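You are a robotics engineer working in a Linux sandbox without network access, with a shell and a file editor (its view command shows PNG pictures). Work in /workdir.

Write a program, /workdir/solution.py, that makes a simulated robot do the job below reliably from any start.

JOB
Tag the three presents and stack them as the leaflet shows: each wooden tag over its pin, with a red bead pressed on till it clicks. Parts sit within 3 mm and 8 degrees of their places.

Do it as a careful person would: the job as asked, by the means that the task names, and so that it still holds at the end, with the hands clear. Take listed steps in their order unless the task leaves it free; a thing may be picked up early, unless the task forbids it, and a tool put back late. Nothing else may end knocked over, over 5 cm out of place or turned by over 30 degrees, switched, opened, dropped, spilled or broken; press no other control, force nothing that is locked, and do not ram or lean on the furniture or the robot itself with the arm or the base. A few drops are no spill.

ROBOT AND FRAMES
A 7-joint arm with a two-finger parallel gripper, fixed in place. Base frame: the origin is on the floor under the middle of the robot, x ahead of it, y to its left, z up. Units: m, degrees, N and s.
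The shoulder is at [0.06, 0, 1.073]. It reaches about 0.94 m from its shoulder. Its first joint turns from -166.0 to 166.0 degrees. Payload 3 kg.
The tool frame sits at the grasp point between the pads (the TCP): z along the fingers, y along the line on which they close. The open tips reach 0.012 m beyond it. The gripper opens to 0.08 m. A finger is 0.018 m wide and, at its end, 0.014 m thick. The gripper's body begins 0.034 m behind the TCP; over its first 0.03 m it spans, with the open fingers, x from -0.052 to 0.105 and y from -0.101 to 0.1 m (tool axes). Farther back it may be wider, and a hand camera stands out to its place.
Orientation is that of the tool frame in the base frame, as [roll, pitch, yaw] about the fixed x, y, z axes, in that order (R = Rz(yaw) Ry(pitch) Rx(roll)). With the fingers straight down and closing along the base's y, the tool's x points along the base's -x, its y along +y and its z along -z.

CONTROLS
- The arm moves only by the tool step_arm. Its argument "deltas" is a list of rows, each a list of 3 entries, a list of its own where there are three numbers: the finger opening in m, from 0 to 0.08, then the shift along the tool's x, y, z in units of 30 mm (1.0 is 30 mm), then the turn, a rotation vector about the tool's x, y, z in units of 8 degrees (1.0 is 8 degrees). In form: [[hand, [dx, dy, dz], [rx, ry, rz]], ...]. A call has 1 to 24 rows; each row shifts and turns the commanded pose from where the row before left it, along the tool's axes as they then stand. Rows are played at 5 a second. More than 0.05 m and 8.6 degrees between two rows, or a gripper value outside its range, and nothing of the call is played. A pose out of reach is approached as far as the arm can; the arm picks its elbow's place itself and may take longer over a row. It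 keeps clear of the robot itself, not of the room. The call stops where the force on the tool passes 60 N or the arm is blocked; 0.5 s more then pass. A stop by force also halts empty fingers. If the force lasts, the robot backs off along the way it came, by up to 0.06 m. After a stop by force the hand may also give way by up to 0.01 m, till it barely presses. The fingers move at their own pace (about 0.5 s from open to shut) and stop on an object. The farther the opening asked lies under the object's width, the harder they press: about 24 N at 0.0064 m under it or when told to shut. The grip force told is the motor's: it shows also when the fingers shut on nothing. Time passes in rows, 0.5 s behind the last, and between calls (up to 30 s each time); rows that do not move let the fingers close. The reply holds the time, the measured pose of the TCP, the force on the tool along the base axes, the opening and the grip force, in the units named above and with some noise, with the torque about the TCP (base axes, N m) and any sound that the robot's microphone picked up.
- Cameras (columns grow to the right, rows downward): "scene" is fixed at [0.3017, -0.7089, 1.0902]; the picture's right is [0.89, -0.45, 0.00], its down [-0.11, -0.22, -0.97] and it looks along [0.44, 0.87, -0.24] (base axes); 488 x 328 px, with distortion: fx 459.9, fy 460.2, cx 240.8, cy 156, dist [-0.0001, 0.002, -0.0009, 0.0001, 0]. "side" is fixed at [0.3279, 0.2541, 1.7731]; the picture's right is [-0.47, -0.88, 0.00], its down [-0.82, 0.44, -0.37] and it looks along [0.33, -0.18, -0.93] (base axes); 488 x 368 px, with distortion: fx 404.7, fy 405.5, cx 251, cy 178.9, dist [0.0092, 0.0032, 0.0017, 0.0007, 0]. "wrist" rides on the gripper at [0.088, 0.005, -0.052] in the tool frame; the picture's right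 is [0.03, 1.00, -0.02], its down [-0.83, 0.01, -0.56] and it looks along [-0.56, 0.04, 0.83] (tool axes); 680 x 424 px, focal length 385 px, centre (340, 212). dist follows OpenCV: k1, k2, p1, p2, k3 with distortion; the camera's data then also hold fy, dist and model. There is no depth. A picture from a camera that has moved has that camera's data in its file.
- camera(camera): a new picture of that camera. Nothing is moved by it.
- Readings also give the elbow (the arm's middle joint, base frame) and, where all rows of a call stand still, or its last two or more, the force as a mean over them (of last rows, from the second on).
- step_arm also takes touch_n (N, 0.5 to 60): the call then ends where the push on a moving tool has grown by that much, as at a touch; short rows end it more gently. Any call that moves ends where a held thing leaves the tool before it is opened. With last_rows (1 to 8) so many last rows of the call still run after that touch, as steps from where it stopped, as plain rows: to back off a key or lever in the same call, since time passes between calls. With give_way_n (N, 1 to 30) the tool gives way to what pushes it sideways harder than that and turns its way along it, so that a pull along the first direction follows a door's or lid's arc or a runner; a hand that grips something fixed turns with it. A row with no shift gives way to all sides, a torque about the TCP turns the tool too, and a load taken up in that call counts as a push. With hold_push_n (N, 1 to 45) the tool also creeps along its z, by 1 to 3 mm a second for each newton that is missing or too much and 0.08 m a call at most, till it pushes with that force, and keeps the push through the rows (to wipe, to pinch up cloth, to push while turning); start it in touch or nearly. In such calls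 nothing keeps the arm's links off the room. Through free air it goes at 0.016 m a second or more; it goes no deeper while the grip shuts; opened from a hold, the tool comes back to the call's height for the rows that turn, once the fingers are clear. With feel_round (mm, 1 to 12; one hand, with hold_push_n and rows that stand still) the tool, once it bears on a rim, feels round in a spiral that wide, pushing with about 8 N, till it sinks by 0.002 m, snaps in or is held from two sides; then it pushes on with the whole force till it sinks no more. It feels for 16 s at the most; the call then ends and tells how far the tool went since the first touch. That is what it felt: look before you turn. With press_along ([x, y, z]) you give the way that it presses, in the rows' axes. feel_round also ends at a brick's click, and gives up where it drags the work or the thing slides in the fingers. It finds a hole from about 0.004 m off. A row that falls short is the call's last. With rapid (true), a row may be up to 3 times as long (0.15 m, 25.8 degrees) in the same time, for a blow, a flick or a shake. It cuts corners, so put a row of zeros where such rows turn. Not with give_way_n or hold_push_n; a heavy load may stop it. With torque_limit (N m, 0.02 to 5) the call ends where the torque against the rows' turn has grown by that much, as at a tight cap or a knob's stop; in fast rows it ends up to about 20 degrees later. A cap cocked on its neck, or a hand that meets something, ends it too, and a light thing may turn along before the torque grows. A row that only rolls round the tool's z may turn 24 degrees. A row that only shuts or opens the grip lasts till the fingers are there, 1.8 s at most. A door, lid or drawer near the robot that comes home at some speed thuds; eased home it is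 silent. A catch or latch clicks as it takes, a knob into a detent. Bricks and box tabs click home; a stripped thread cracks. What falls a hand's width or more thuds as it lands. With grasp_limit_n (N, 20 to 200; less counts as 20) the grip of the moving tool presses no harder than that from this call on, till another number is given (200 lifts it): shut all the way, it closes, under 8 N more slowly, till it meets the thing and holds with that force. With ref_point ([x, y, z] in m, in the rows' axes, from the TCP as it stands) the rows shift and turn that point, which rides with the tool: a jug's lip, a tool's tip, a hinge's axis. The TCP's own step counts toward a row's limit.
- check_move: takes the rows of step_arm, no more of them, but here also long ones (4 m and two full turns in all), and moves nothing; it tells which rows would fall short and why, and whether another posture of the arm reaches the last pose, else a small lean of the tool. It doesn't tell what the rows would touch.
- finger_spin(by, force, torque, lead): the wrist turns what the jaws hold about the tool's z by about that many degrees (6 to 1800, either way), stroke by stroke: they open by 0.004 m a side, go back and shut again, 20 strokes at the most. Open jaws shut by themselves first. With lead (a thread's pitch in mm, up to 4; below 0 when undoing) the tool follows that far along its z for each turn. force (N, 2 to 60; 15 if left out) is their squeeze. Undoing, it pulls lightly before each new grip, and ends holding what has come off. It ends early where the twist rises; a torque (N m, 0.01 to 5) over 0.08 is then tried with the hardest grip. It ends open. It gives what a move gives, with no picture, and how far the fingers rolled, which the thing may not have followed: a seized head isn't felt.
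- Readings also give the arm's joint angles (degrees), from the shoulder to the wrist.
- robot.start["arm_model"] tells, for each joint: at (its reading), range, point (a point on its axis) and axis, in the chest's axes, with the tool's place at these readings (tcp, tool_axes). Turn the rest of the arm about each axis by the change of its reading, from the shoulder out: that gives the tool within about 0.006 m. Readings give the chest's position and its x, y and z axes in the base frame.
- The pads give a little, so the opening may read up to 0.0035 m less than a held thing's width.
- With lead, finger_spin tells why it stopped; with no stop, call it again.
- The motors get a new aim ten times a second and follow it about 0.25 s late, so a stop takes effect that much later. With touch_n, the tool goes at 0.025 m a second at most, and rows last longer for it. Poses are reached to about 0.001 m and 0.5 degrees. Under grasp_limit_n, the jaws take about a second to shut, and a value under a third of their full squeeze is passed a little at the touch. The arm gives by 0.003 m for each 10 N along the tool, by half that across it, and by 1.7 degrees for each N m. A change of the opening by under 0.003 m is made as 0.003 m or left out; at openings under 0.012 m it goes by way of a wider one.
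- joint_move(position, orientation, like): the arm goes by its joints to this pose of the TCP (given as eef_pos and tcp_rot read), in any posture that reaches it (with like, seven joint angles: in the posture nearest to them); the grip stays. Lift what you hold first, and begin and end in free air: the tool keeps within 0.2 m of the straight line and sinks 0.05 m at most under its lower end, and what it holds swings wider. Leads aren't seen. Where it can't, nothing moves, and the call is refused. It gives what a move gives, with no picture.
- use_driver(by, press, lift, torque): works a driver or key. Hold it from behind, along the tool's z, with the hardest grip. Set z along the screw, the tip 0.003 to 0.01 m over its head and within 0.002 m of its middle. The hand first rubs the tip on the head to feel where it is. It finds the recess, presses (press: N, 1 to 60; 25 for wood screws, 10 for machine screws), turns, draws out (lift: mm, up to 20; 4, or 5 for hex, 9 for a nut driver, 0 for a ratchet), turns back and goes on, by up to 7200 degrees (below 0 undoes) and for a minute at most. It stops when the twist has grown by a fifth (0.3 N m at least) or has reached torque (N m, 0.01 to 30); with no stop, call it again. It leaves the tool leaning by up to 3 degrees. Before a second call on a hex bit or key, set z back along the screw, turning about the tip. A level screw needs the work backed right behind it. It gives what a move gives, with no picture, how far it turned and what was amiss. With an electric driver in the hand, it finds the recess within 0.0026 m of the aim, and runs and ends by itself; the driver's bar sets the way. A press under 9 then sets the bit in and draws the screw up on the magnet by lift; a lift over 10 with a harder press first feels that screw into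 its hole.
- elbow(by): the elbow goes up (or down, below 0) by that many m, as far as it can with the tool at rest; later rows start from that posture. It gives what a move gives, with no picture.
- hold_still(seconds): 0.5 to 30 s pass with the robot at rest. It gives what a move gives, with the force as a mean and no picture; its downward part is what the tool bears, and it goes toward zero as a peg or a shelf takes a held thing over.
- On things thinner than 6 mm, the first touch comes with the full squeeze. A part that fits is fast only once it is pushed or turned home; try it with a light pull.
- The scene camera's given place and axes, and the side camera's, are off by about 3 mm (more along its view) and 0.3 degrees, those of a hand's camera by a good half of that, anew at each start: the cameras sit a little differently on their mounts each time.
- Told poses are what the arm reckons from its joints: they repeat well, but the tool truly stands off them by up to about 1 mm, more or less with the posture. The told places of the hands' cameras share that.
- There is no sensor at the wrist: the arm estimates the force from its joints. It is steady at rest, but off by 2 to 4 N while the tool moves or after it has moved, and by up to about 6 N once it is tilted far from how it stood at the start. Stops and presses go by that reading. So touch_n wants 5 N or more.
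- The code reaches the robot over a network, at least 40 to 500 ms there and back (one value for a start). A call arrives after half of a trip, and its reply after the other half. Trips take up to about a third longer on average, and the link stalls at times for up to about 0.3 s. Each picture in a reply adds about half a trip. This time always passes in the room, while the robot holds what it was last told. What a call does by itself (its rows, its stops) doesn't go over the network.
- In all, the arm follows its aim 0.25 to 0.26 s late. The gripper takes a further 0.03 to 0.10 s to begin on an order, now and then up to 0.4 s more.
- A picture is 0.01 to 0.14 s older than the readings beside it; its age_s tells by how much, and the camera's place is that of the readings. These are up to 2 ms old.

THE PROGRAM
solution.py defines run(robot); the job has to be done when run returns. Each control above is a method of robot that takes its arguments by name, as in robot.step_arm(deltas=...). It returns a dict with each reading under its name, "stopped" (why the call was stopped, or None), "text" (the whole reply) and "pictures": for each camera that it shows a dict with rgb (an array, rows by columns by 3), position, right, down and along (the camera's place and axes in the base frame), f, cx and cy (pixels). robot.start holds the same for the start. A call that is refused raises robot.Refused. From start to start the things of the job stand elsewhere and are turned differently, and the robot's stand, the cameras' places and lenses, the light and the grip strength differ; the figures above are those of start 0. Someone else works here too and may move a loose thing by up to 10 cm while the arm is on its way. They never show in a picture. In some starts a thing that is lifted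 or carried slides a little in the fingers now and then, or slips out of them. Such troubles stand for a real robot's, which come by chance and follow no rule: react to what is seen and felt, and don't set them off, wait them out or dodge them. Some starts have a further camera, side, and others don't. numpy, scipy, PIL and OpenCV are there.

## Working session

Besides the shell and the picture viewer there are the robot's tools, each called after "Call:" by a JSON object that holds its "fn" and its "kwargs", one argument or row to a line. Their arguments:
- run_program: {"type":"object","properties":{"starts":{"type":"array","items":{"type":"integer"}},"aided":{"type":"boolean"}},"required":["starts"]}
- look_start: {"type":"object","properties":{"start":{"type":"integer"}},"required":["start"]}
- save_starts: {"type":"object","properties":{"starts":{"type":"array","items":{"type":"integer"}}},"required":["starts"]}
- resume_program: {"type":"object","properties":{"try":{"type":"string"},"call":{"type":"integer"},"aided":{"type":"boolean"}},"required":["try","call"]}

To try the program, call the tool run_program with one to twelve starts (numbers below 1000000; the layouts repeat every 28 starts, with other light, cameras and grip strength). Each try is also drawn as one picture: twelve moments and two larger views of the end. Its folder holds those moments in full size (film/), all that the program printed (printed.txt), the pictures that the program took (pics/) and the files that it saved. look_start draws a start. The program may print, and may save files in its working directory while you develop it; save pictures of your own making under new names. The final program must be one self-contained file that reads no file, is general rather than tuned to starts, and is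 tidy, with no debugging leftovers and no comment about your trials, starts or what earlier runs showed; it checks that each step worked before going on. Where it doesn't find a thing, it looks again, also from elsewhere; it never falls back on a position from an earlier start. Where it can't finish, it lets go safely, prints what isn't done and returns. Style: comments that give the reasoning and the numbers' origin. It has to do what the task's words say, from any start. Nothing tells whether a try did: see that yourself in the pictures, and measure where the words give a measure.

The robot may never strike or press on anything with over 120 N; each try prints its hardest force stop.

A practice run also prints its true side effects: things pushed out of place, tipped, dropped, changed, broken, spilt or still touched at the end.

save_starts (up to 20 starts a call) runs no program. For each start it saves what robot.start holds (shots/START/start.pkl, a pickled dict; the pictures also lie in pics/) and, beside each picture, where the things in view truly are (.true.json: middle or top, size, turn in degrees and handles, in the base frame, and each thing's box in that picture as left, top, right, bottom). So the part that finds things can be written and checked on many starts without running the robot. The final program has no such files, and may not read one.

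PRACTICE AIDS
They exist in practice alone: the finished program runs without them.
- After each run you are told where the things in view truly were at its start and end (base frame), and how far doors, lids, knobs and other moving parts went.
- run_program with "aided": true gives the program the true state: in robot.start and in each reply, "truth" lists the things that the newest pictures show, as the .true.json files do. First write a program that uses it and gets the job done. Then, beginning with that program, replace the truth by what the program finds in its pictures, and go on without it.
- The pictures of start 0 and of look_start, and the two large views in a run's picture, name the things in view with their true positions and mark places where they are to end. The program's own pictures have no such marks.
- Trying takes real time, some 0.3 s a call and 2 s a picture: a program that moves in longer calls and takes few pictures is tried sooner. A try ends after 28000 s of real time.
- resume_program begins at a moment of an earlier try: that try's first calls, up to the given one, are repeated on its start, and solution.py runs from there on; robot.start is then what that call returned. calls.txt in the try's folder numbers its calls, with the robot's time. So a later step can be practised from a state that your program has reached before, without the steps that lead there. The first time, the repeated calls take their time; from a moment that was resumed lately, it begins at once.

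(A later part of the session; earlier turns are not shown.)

View /workdir/v/b.png

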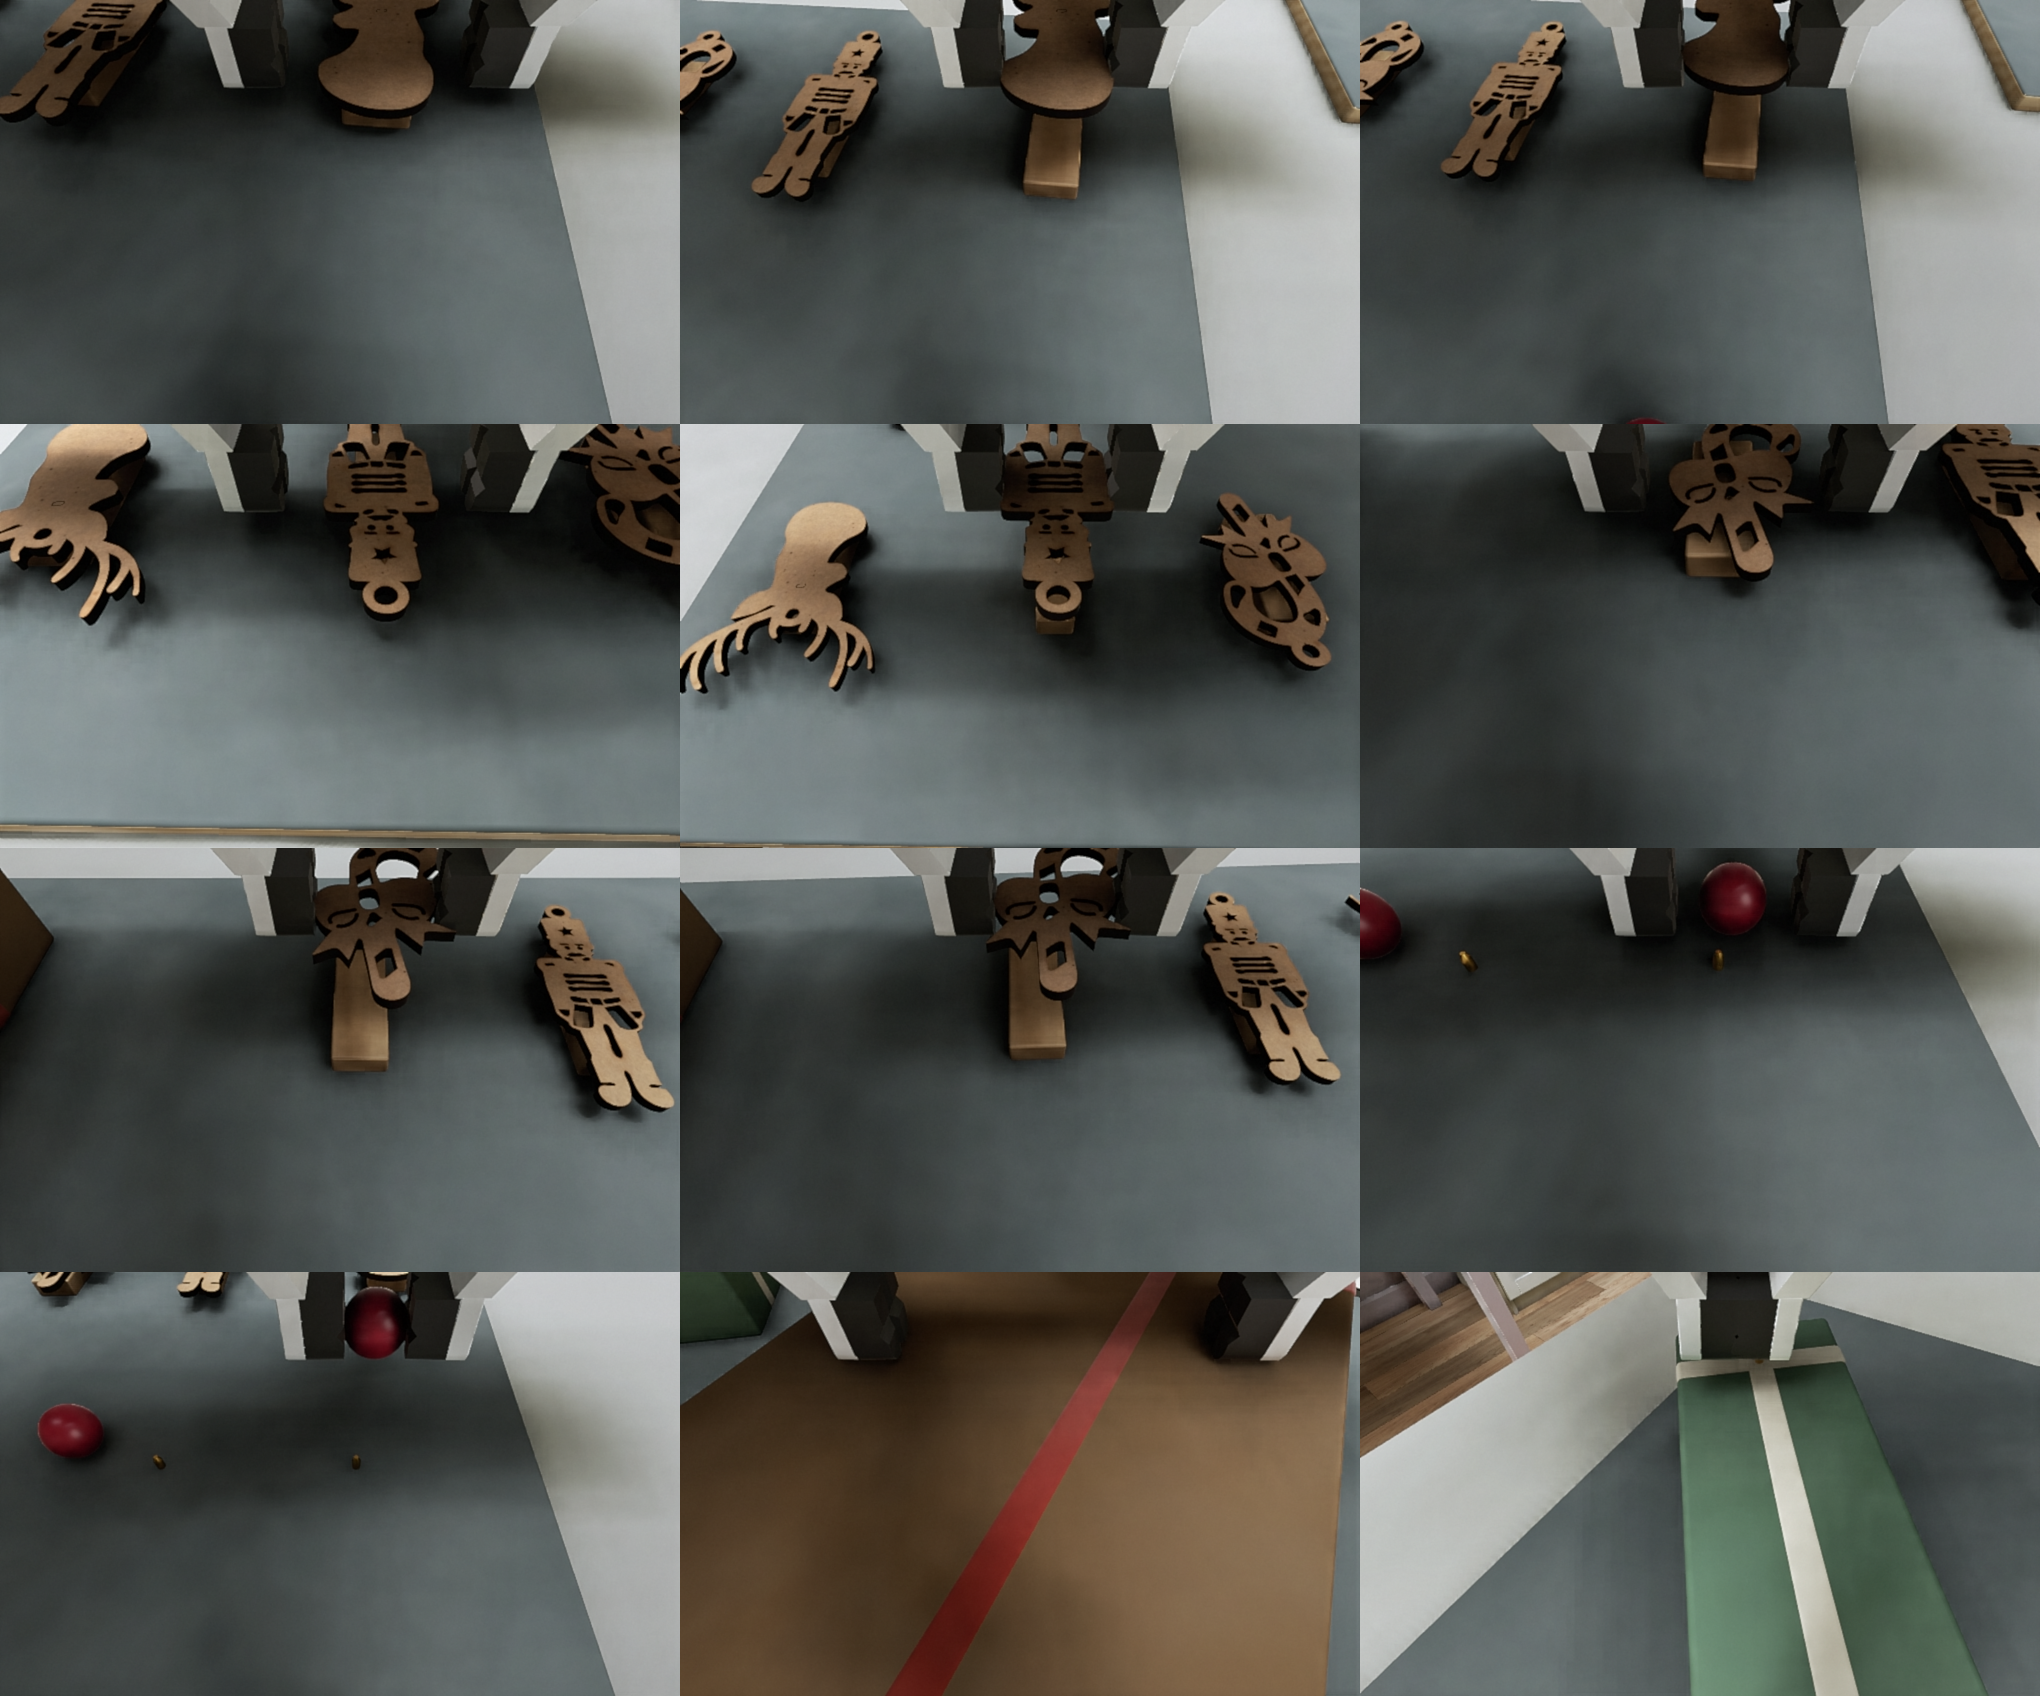

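```bash
cd /workdir/dev; ls . p ../runs; cat p/10_geom.py p/30_vision.py
```

```text
.:
ba.py
ba2.py
ba3.py
base0.py
base1.py
dbg0.py
dims.py
e1.py
leaf.py
p
plan.py
tagims.pkl
tagmask.pkl
tags.py
tags2.py
tags3.py
util.py
vis.py
z.py

../runs:
002_start1
004_start0
005_start0
006_start0
007_start2
007_start30
007_start58
008_start0

p:
10_geom.py
20_outlines.py
30_vision.py
40_view.py
50_arm.py
import itertools

import cv2
import numpy as np
from scipy import fft, ndimage
from scipy.spatial.transform import Rotation

MM = 0.001
UP = np.array([0.0, 0.0, 1.0])


# ---------------------------------------------------------------- geometry
# Poses are 4 x 4 matrices; lengths are in m and angles in degrees.

def pose(position=(0, 0, 0), rotation=None):
    result = np.eye(4)
    result[:3, 3] = position
    if rotation is not None:
        result[:3, :3] = rotation
    return result


def rot(vector):
    """The matrix of a rotation vector given in degrees."""
    return cv2.Rodrigues(np.radians(np.asarray(vector, float)))[0]


def rot_vector(matrix):
    return Rotation.from_matrix(matrix[:3, :3]).as_rotvec(degrees=True)


def inv(frame):
    return pose(-frame[:3, :3].T @ frame[:3, 3], frame[:3, :3].T)


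def apply(frame, points):
    return np.asarray(points) @ frame[:3, :3].T + frame[:3, 3]


def shifted(frame, shift):
    return pose(frame[:3, 3] + shift, frame[:3, :3])


def level_pose(position, yaw):
    return pose(position, rot(UP * yaw))


def yaw_of(frame):
    return np.degrees(np.arctan2(frame[1, 0] - frame[0, 1], frame[0, 0] + frame[1, 1]))


def tilt_of(frame):
    return np.degrees(np.arccos(np.clip(frame[2, 2], -1, 1)))


def wrap(angle):
    return (angle + 180) % 360 - 180


def norm(vectors):
    return np.linalg.norm(vectors, axis=-1)


def unit(vectors):
    return vectors / np.maximum(norm(vectors), 1e-12)[..., None]


def apart(a, b):
    """Distance and angle between two poses."""
    return norm(a[:3, 3] - b[:3, 3]), norm(rot_vector(inv(a) @ b))


class Block:
    """A box in space: it stands for a thing that hides others or may be hit."""

    def __init__(self, frame, low, high):
        low, high = np.minimum(low, high), np.maximum(low, high)
        self.frame = frame @ pose((low + high) / 2)
        self.half = (high - low) / 2

    def distance(self, points):
        """How far outside the points lie (below 0: inside)."""
        beyond = np.abs(apply(inv(self.frame), points)) - self.half
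        return norm(np.maximum(beyond, 0)) + np.minimum(beyond.max(-1), 0)

    def hides(self, eye, points):
        local = inv(self.frame)
        start = apply(local, eye)
        ray = apply(local, points) - start + 1e-12
        a, b = (-self.half - start) / ray, (self.half - start) / ray
        enter, leave = np.minimum(a, b).max(-1), np.maximum(a, b).min(-1)
        return (enter < leave) & (enter < 1) & (leave > 0)

    def corners(self):
        return apply(self.frame, np.array(list(itertools.product((-1, 1), repeat=3))) * self.half)


# ---------------------------------------------------------------- shapes

class Shape:
    """The edges by which a part is recognised, at the kit's nominal size.

    An edge sample has a point, a tangent and a direction across the edge. If it
    is `signed`, the colour mix `channel` falls in that direction; else any
    contrast will do. `faces` are the two normals that decide whether it shows.
    """

    def __init__(self, name, low, high, channel):
        self.name = name
        self.low, self.high = np.array(low) * MM, np.array(high) * MM
        self.channel = np.array(channel, np.float32)
        self.samples = []

    def add_edge(self, a, b, across, faces, signed, spacing, radius=0.0):
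        a, b = np.array(a, float), np.array(b, float)
        count = max(1, round(norm(b - a) / spacing))
        for share in (np.arange(count) + 0.5) / count:
            self.samples.append(((a + (b - a) * share) * MM, unit(b - a), across, *faces,
                                 signed, radius * MM))

    def finish(self):
        (self.points, self.tangents, self.across, self.face_a, self.face_b,
         self.signed, self.radius) = (np.array(column) for column in zip(*self.samples))
        # The signed edges of the top face are the pattern that is searched for.
        self.pattern = self.signed & (self.face_a[:, 2] > 0.9)

    def edges(self, eye):
        """Point, tangent, way across and signedness of the edges seen from `eye`."""
        sight = unit(eye - self.points)
        a, b = (sight * self.face_a).sum(1), (sight * self.face_b).sum(1)
        # Marks need a face that isn't seen edge-on; a rounded edge counts only as outline.
        shown = np.where(self.signed, a > 0.25, a * b < 0)
        out = unit(np.cross(self.tangents, sight))
        out *= np.sign((out * self.across).sum(1))[:, None]
        points = self.points + out * self.radius[:, None]
        return points[shown], self.tangents[shown], self.across[shown], self.signed[shown]


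class Present(Shape):
    """A box with two crossed ribbons; its origin is the middle of its top."""
    HEIGHT, RIBBON, ROUNDING, PIN = 45.0, 7.6, 2.0, 12.6

    def __init__(self, name, size, pin, channel, colours_fit):
        half = np.array([size[0], size[1], self.HEIGHT]) / 2
        middle = -UP * half[2]
        super().__init__(name, middle - half, middle + half, channel)
        self.pin = np.array([*pin, 0.0]) * MM
        self.colours_fit = colours_fit
        axes = np.eye(3)
        for i, j, si, sj in itertools.product(range(3), range(3), (-1, 1), (-1, 1)):
            if i == j:
                continue
            k = 3 - i - j
            face, side, run = si * axes[i], sj * axes[j], axes[k] * (half[k] - 2)
            if i < j:
                core = middle + face * (half[i] - self.ROUNDING) + side * (half[j] - self.ROUNDING)
                self.add_edge(core - run, core + run, unit(face + side), (face, side),
                              False, 3.0, self.ROUNDING)
            if j < 2 and face[2] >= 0:
                line = middle + face * half[i] + axes[j] * pin[j] + side * self.RIBBON / 2
                stretches = [(-run, run)]
                if i == 2:
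                    gap = self.RIBBON / 2 + 1
                    stretches = [(-run, axes[k] * (pin[k] - gap)), (axes[k] * (pin[k] + gap), run)]
                for a, b in stretches:
                    self.add_edge(line + a, line + b, side, (face, face), True, 2.0)
        self.finish()
        marks, across = self.points[self.pattern], self.across[self.pattern]
        self.patches = marks - across * 4 * MM, marks + across * 5 * MM


class Tag(Shape):
    """A flat cut-out; its origin is the middle of its hole, on the upper face."""
    THICKNESS = 3.1

    def __init__(self, name, outlines):
        loops = [np.array(loop.split(), float).reshape(-1, 2) / 10 for loop in outlines.split(";")]
        self.outline = loops[0] * MM
        super().__init__(name, [*loops[0].min(0), -self.THICKNESS], [*loops[0].max(0), 0],
                         (1.0, 0.0, -0.6))
        for loop in loops:
            corners = np.c_[loop, np.zeros(len(loop))]
            for a, b in zip(corners, np.roll(corners, -1, 0)):
                out = unit(np.cross(b - a, UP))
                self.add_edge(a, b, out, (UP, out), True, 1.0)
        self.finish()
        self.patches = self.points - self.across * 0.8 * MM, self.points + self.across * 1.5 * MM

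    def edges(self, eye):
        # The cut sides are burnt black, so a side that faces the eye is always darker than
        # the top. Behind the other edges there may be anything.
        sight = unit(eye - self.points)
        return self.points, self.tangents, self.across, (sight * self.across).sum(1) > 0.1

    @staticmethod
    def colours_fit(wood, around):
        return wood[0] > 1.1 * wood[2] and wood[0] > 1.1 * around[0]


class Bead(Shape):
    """A ball with a flat, bored foot; its origin is the ball's centre."""
    RADIUS, FOOT = 9.0, 7.2

    def __init__(self):
        r = self.RADIUS
        super().__init__("red bead", (-r, -r, -self.FOOT), (r, r, r), (1.0, -0.7, -0.3))
        angles = np.linspace(0, 2 * np.pi, 60, endpoint=False)
        self.circle = np.c_[np.cos(angles), np.sin(angles)]

    def edges(self, eye):
        radius, sight = self.RADIUS * MM, unit(eye)
        first = unit(np.cross(sight, (0.6, 0.8, 0.0)))
        out = self.circle @ np.array([first, np.cross(sight, first)])
        sine = radius / norm(eye)
        rim = radius * (out * np.sqrt(max(1 - sine ** 2, 0)) + sight * sine)
        return rim, np.cross(sight, out), out, np.ones(len(out), bool)


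class Board(Shape):
    """The grey work board, darker than the table; its origin is the middle of its top."""

    def __init__(self):
        super().__init__("board", (-380, -145, -9), (380, 145, 0), (-0.5, -0.3, -0.2))
        corners = np.array([(-1, -1, 0), (1, -1, 0), (1, 1, 0), (-1, 1, 0)]) * self.high / MM
        for a, b in zip(corners, np.roll(corners, -1, 0)):
            self.add_edge(a, b, unit(np.cross(b - a, UP)), (UP, UP), True, norm(b - a) / 60)
        self.finish()
        self.patches = self.points - self.across * 15 * MM, self.points + self.across * 15 * MM

    @staticmethod
    def colours_fit(board, table):
        return table.sum() > board.sum()
```

```bash
cd /workdir/dev; cat p/40_view.py p/50_arm.py
```

```text
# ---------------------------------------------------------------- pictures

GAMMA = 2.2


def finger_blocks(tool, opening):
    """What the fingers hide: the pads, and the shanks that slant outward above them."""
    blocks = []
    for side in (-1, 1):
        frame = tool @ pose((0, side * opening / 2, 0))
        for low, high in (((-11, -1, -16), (11, 17, 14)), ((-13, 2, -45), (13, 30, -6))):
            blocks.append(Block(frame, *(np.array([low, high]) * (1, side, 1) * MM)))
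    return blocks


class Optics:
    """What holds for all wrist pictures of one run."""

    def __init__(self):
        self.correction = np.eye(4)     # from the camera's told pose to its true one
        self.gain = np.ones(3)          # takes out the colour cast
        self.scale = 0.96               # the kit's size against the nominal one


class View:
    """A picture of the wrist camera, with where camera and fingers were."""

    def __init__(self, picture, tool, opening, optics):
        self.rgb = np.asarray(picture["rgb"])
        axes = np.c_[picture["right"], picture["down"], picture["along"]]
        self.told = pose(picture["position"], Rotation.from_matrix(axes).as_matrix())
        self.f = float(picture["f"])
        self.centre = np.array([picture["cx"], picture["cy"]]) - 0.5    # as a pixel index
        self.size = np.array(self.rgb.shape[1::-1])
        self.tool, self.optics = tool, optics
        self.arm_error = np.zeros(3)
        self.fingers = finger_blocks(tool, opening)

    @property
    def camera(self):
        return shifted(self.told @ self.optics.correction, self.arm_error)

    def project(self, points):
        local = apply(inv(self.camera), points)
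        return self.f * local[..., :2] / np.maximum(local[..., 2:], 1e-4) + self.centre

    def rays(self, pixels):
        local = np.c_[(np.atleast_2d(pixels) - self.centre) / self.f, np.ones(np.size(pixels) // 2)]
        return unit(local @ self.camera[:3, :3].T)

    def shows(self, points, blocks=(), margin=4):
        pixels = self.project(points)
        shown = ((pixels > margin) & (pixels < self.size - 1 - margin)).all(-1)
        for block in (*self.fingers, *blocks):
            shown &= ~block.hides(self.camera[:3, 3], points)
        return shown

    def colours(self, pixels):
        rows_columns = np.moveaxis(pixels[..., ::-1], -1, 0)
        planes = [ndimage.map_coordinates(self.rgb[..., k], rows_columns, np.float32,
                                          order=1, mode="nearest") for k in range(3)]
        return np.stack(planes, -1) * self.optics.gain

    def flatten(self, plane, reach, step):
        """The picture laid onto the x-y plane of `plane`, and where that is valid."""
        ticks = np.arange(-round(reach / step), round(reach / step) + 1) * step
        x, y = np.meshgrid(ticks, ticks)
        points = apply(plane, np.stack([x, y, np.zeros_like(x)], -1))
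        return self.colours(self.project(points)), self.shows(points), ticks


def match_edges(view, shape, frame, reach, blocks):
    """Look for each model edge within `reach` pixels across it.

    Gives, for all edges in sight: where they are in space, how many pixels they
    move for each m of shift, how far off they were found, and if they were.
    """
    scale, camera = view.optics.scale, view.camera
    points, tangents, across, signed = shape.edges(apply(inv(frame), camera[:3, 3]) / scale)
    points = apply(frame, points * scale)
    shown = view.shows(points, blocks)
    points, signed = points[shown], signed[shown]
    tangents, across = tangents[shown] @ frame[:3, :3].T, across[shown] @ frame[:3, :3].T
    pixels = view.project(points)
    along = unit(view.project(points + tangents * 1e-4) - pixels)
    normal = along[:, ::-1] * (1, -1)
    normal *= np.sign((normal * (view.project(points + across * 1e-4) - pixels)).sum(1))[:, None]

    steps = np.arange(-reach - 2.0, reach + 2.01, 0.5)
    line = pixels[:, None] + normal[:, None] * steps[:, None]
    profile = sum(view.colours(line + along[:, None] * k) for k in (-1, 0, 1)) / 3
    # Blur mixes light, not grey values: with the gamma left in, edges shift to their dark side.
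    grey = profile.max(1).mean(1)[:, None] + 3
    light = (profile / grey[..., None]) ** GAMMA * grey[..., None] / GAMMA
    slope = 2 * ndimage.gaussian_filter1d(light, 1.4, axis=1, order=1, mode="nearest")
    strength = np.where(signed[:, None], -slope @ shape.channel, norm(slope) / np.sqrt(3))
    before, middle, after = strength[:, :-2], strength[:, 1:-1], strength[:, 2:]
    # The threshold lies over the grain and over the soft shadows of the hand.
    floor = 1.0 + 0.01 * grey
    peaks = np.where((middle >= before) & (middle > after) & (middle > floor), middle, 0)
    merit = np.sqrt(peaks) * np.exp(-0.5 * (steps[1:-1] / reach) ** 2)
    best = np.arange(len(points)), merit.argmax(1)
    bend = np.minimum(before[best] - 2 * middle[best] + after[best], -1e-6)
    offset = steps[1:-1][best[1]] + 0.25 * (before[best] - after[best]) / bend
    found = merit[best] > 0

    local = apply(inv(camera), points)
    pull = np.c_[normal, -(normal * local[:, :2]).sum(1) / local[:, 2]] * view.f / local[:, 2:]
    return points, pull @ camera[:3, :3].T, np.where(found, offset, 0), found


class Fit:
    """A fitted pose: `score` is the share of the edges in sight that match."""

    def __init__(self, frame, score, count):
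        self.frame, self.score, self.count = frame, score, count


def fit_shape(views, shape, frame, slack, reaches=(8, 5, 3, 2, 2), blocks=(), prior=None,
              calibrate=False):
    """Fit a shape's pose to its edges in the views, by robust Gauss-Newton steps.

    `slack` tells how far the pose may differ from `prior` (three shifts in mm and
    three turns in degrees, base axes). With `calibrate`, the camera's mounting and
    the kit's size are fitted too, and each view may be off by the arm's own error.
    """
    optics = views[0].optics
    prior = frame if prior is None else prior
    spread = np.r_[np.array(slack[:3]) * MM, slack[3:]]
    if calibrate:
        # The robot's data: mounting off by 1.5 mm (more along the view) and 0.2 degrees,
        # tool poses by up to 1 mm. Sizes differ by some percent.
        spread = np.r_[spread, 0.05, np.array([2, 2, 3]) * MM, [0.25] * 3,
                       [0.2 * MM] * 3 * len(views)]
    for reach in reaches:
        normal, gradient = np.diag(spread ** -2.0), np.zeros(len(spread))
        gradient[:6] = np.r_[prior[:3, 3] - frame[:3, 3], rot_vector(prior @ inv(frame))]
        if calibrate:
            gradient[7:] = -np.r_[optics.correction[:3, 3], rot_vector(optics.correction),
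                                  np.ravel([view.arm_error for view in views])]
        gradient /= spread ** 2
        matches = count = 0
        for k, view in enumerate(views):
            points, pull, offset, found = match_edges(view, shape, frame, reach, blocks)
            arm = points - frame[:3, 3]
            rows = np.zeros((len(points), len(spread)))
            rows[:, :6] = np.c_[pull, np.radians(np.cross(arm, pull))]
            if calibrate:
                axes, eye = view.camera[:3, :3], view.camera[:3, 3]
                rows[:, 6:13] = np.c_[(pull * arm).sum(1) / optics.scale, -pull @ axes,
                                      -np.radians(np.cross(points - eye, pull)) @ axes]
                rows[:, 13 + 3 * k:16 + 3 * k] = -pull
            width = 0.3 * reach + (0.6 if len(views) > 1 and not calibrate else 0)
            weight = found / (1 + (offset / width) ** 2) ** 2
            normal += rows.T @ (rows * weight[:, None])
            gradient += rows.T @ (offset * weight)
            matches += (found & (np.abs(offset) < 1.5)).sum()
            count += len(points)
        step = np.linalg.solve(normal, gradient)
        frame = pose(frame[:3, 3] + step[:3], rot(step[3:6]) @ frame[:3, :3])
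        if calibrate:
            optics.scale += step[6]
            optics.correction = optics.correction @ pose(step[7:10], rot(step[10:13]))
            for view, shift in zip(views, step[13:].reshape(-1, 3)):
                view.arm_error = view.arm_error + shift
    return Fit(frame, matches / max(count, 1), count)


def search_shape(view, shape, plane, reach, step, yaws, keep):
    """The best places for a shape's top pattern on a plane, within `reach` of its origin.

    Edge directions are correlated, not brightness, so shadows and exposure don't count.
    """
    marks = shape.points[shape.pattern, :2] @ (1, 1j) * view.optics.scale / step
    across = shape.across[shape.pattern, :2] @ (1, 1j)
    picture, valid, ticks = view.flatten(plane, reach + np.abs(marks).max() * step, step)
    mix = picture @ shape.channel / (ndimage.gaussian_filter(picture.mean(2), 2) + 15)
    slope = (ndimage.gaussian_filter(mix, 1, order=(0, 1))
             + 1j * ndimage.gaussian_filter(mix, 1, order=(1, 0)))
    size = fft.next_fast_len(len(ticks))
    field = fft.fft2((-valid * slope / (np.abs(slope) + 0.04)).astype(np.complex64), (size, size))
    best, best_yaw = np.zeros((size, size)), np.zeros((size, size))
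    for yaw in yaws:
        turn = np.exp(1j * np.radians(yaw))
        cells = np.round(marks * turn)
        pattern = np.zeros((size, size), np.complex64)
        np.add.at(pattern, (cells.imag.astype(int), cells.real.astype(int)), across * turn)
        score = fft.ifft2(field * np.conj(fft.fft2(pattern))).real / len(marks)
        best_yaw[score > best] = yaw
        best = np.maximum(best, score)
    near = np.abs(ticks) <= reach
    best = best[:len(ticks), :len(ticks)] * np.outer(near, near)
    peaks = np.argwhere((best == ndimage.maximum_filter(best, 5)) & (best > 0.12))
    peaks = sorted(peaks, key=lambda cell: -best[tuple(cell)])[:keep]
    return [plane @ level_pose((ticks[j], ticks[i], 0), best_yaw[i, j]) for i, j in peaks]


# ---------------------------------------------------------------- the arm

SHOULDER = np.array([0.06, 0.0, 1.073])
FINGERS_DOWN = np.diag([-1.0, 1.0, -1.0])
TIP = 12 * MM               # how far the fingertips reach beyond the TCP
WIDE = 0.08


def azimuth(point):
    return np.degrees(np.arctan2(point[1] - SHOULDER[1], point[0] - SHOULDER[0]))


def outward(point):
    return unit((point - SHOULDER) * (1, 1, 0))


def radius_of(point):
    return norm((point - SHOULDER)[..., :2])


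def hand_pose(position, heading, lean=(0, 0, 0)):
    """Fingers down and the camera looking toward `heading`, then turned by `lean`."""
    return pose(position, rot(lean) @ rot(UP * heading) @ FINGERS_DOWN)


def heading_and_lean(tool):
    """Undoes hand_pose. The heading is counted so that it never crosses the wrist's stop,
    which lies 135 degrees to the right of the arm's direction."""
    axis = np.cross(-UP, tool[:3, 2])
    lean = unit(axis) * np.degrees(np.arctan2(norm(axis), -tool[2, 2]))
    middle = azimuth(tool[:3, 3]) + 45
    return middle + wrap(yaw_of(rot(-lean) @ tool[:3, :3] @ FINGERS_DOWN) - middle), lean


def between(start, end, share):
    (heading_a, lean_a), (heading_b, lean_b) = heading_and_lean(start), heading_and_lean(end)
    return hand_pose(start[:3, 3] + (end[:3, 3] - start[:3, 3]) * share,
                     heading_a + (heading_b - heading_a) * share,
                     lean_a + (lean_b - lean_a) * share)


class Arm:
    """Moves to absolute poses. The robot's rows add to its last aim, so that is tracked."""

    def __init__(self, robot):
        self.robot = robot
        self.optics = Optics()
        self.opening = WIDE
        self.read(robot.start)
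        self.aim = self.tool
        first = View(robot.start["pictures"]["wrist"], self.tool, WIDE, self.optics)
        self.mount = inv(self.tool) @ first.told

    def read(self, reply):
        self.reply = reply
        self.tool = pose(reply["eef_pos"],
                         Rotation.from_euler("xyz", reply["tcp_rot"], degrees=True).as_matrix())
        self.width = reply["gripper_width"]
        self.force = np.array(reply.get("mean force", reply["force"]))

    def rows_to(self, start, end, stride):
        (heading_a, lean_a), (heading_b, lean_b) = heading_and_lean(start), heading_and_lean(end)
        turn = np.hypot(heading_b - heading_a, norm(lean_b - lean_a))
        count = max(1, int(np.ceil(max(apart(start, end)[0] / stride, turn / 7.5))))
        poses = [between(start, end, k / count) for k in range(count + 1)]
        steps = [inv(a) @ b for a, b in zip(poses, poses[1:])]
        return [[self.opening, (step[:3, 3] / 0.03).tolist(), (rot_vector(step) / 8).tolist()]
                for step in steps]

    def move(self, *targets, stride=0.035, rest=0, **options):
        """Go through the poses, `stride` m a row; tells why the robot stopped, if it did."""
        rows = []
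        for target in targets:
            rows += self.rows_to(self.aim, target, stride)
            self.aim = target
        rows += [[self.opening, [0, 0, 0], [0, 0, 0]]] * rest
        for first in range(0, len(rows), 24):
            self.read(self.robot.step_arm(deltas=rows[first:first + 24], **options))
            if self.reply["stopped"]:
                break
        distance, angle = apart(self.aim, self.tool)
        if self.reply["stopped"] or distance > 2.5 * MM or angle > 1:
            self.aim = self.tool
        return self.reply["stopped"]

    def grip(self, opening, **options):
        self.opening = float(np.clip(opening, 0, WIDE))
        self.move(rest=2, **options)
        return self.width

    def look(self):
        picture = self.robot.camera(camera="wrist")["pictures"]["wrist"]
        return View(picture, self.tool, self.width, self.optics)
```

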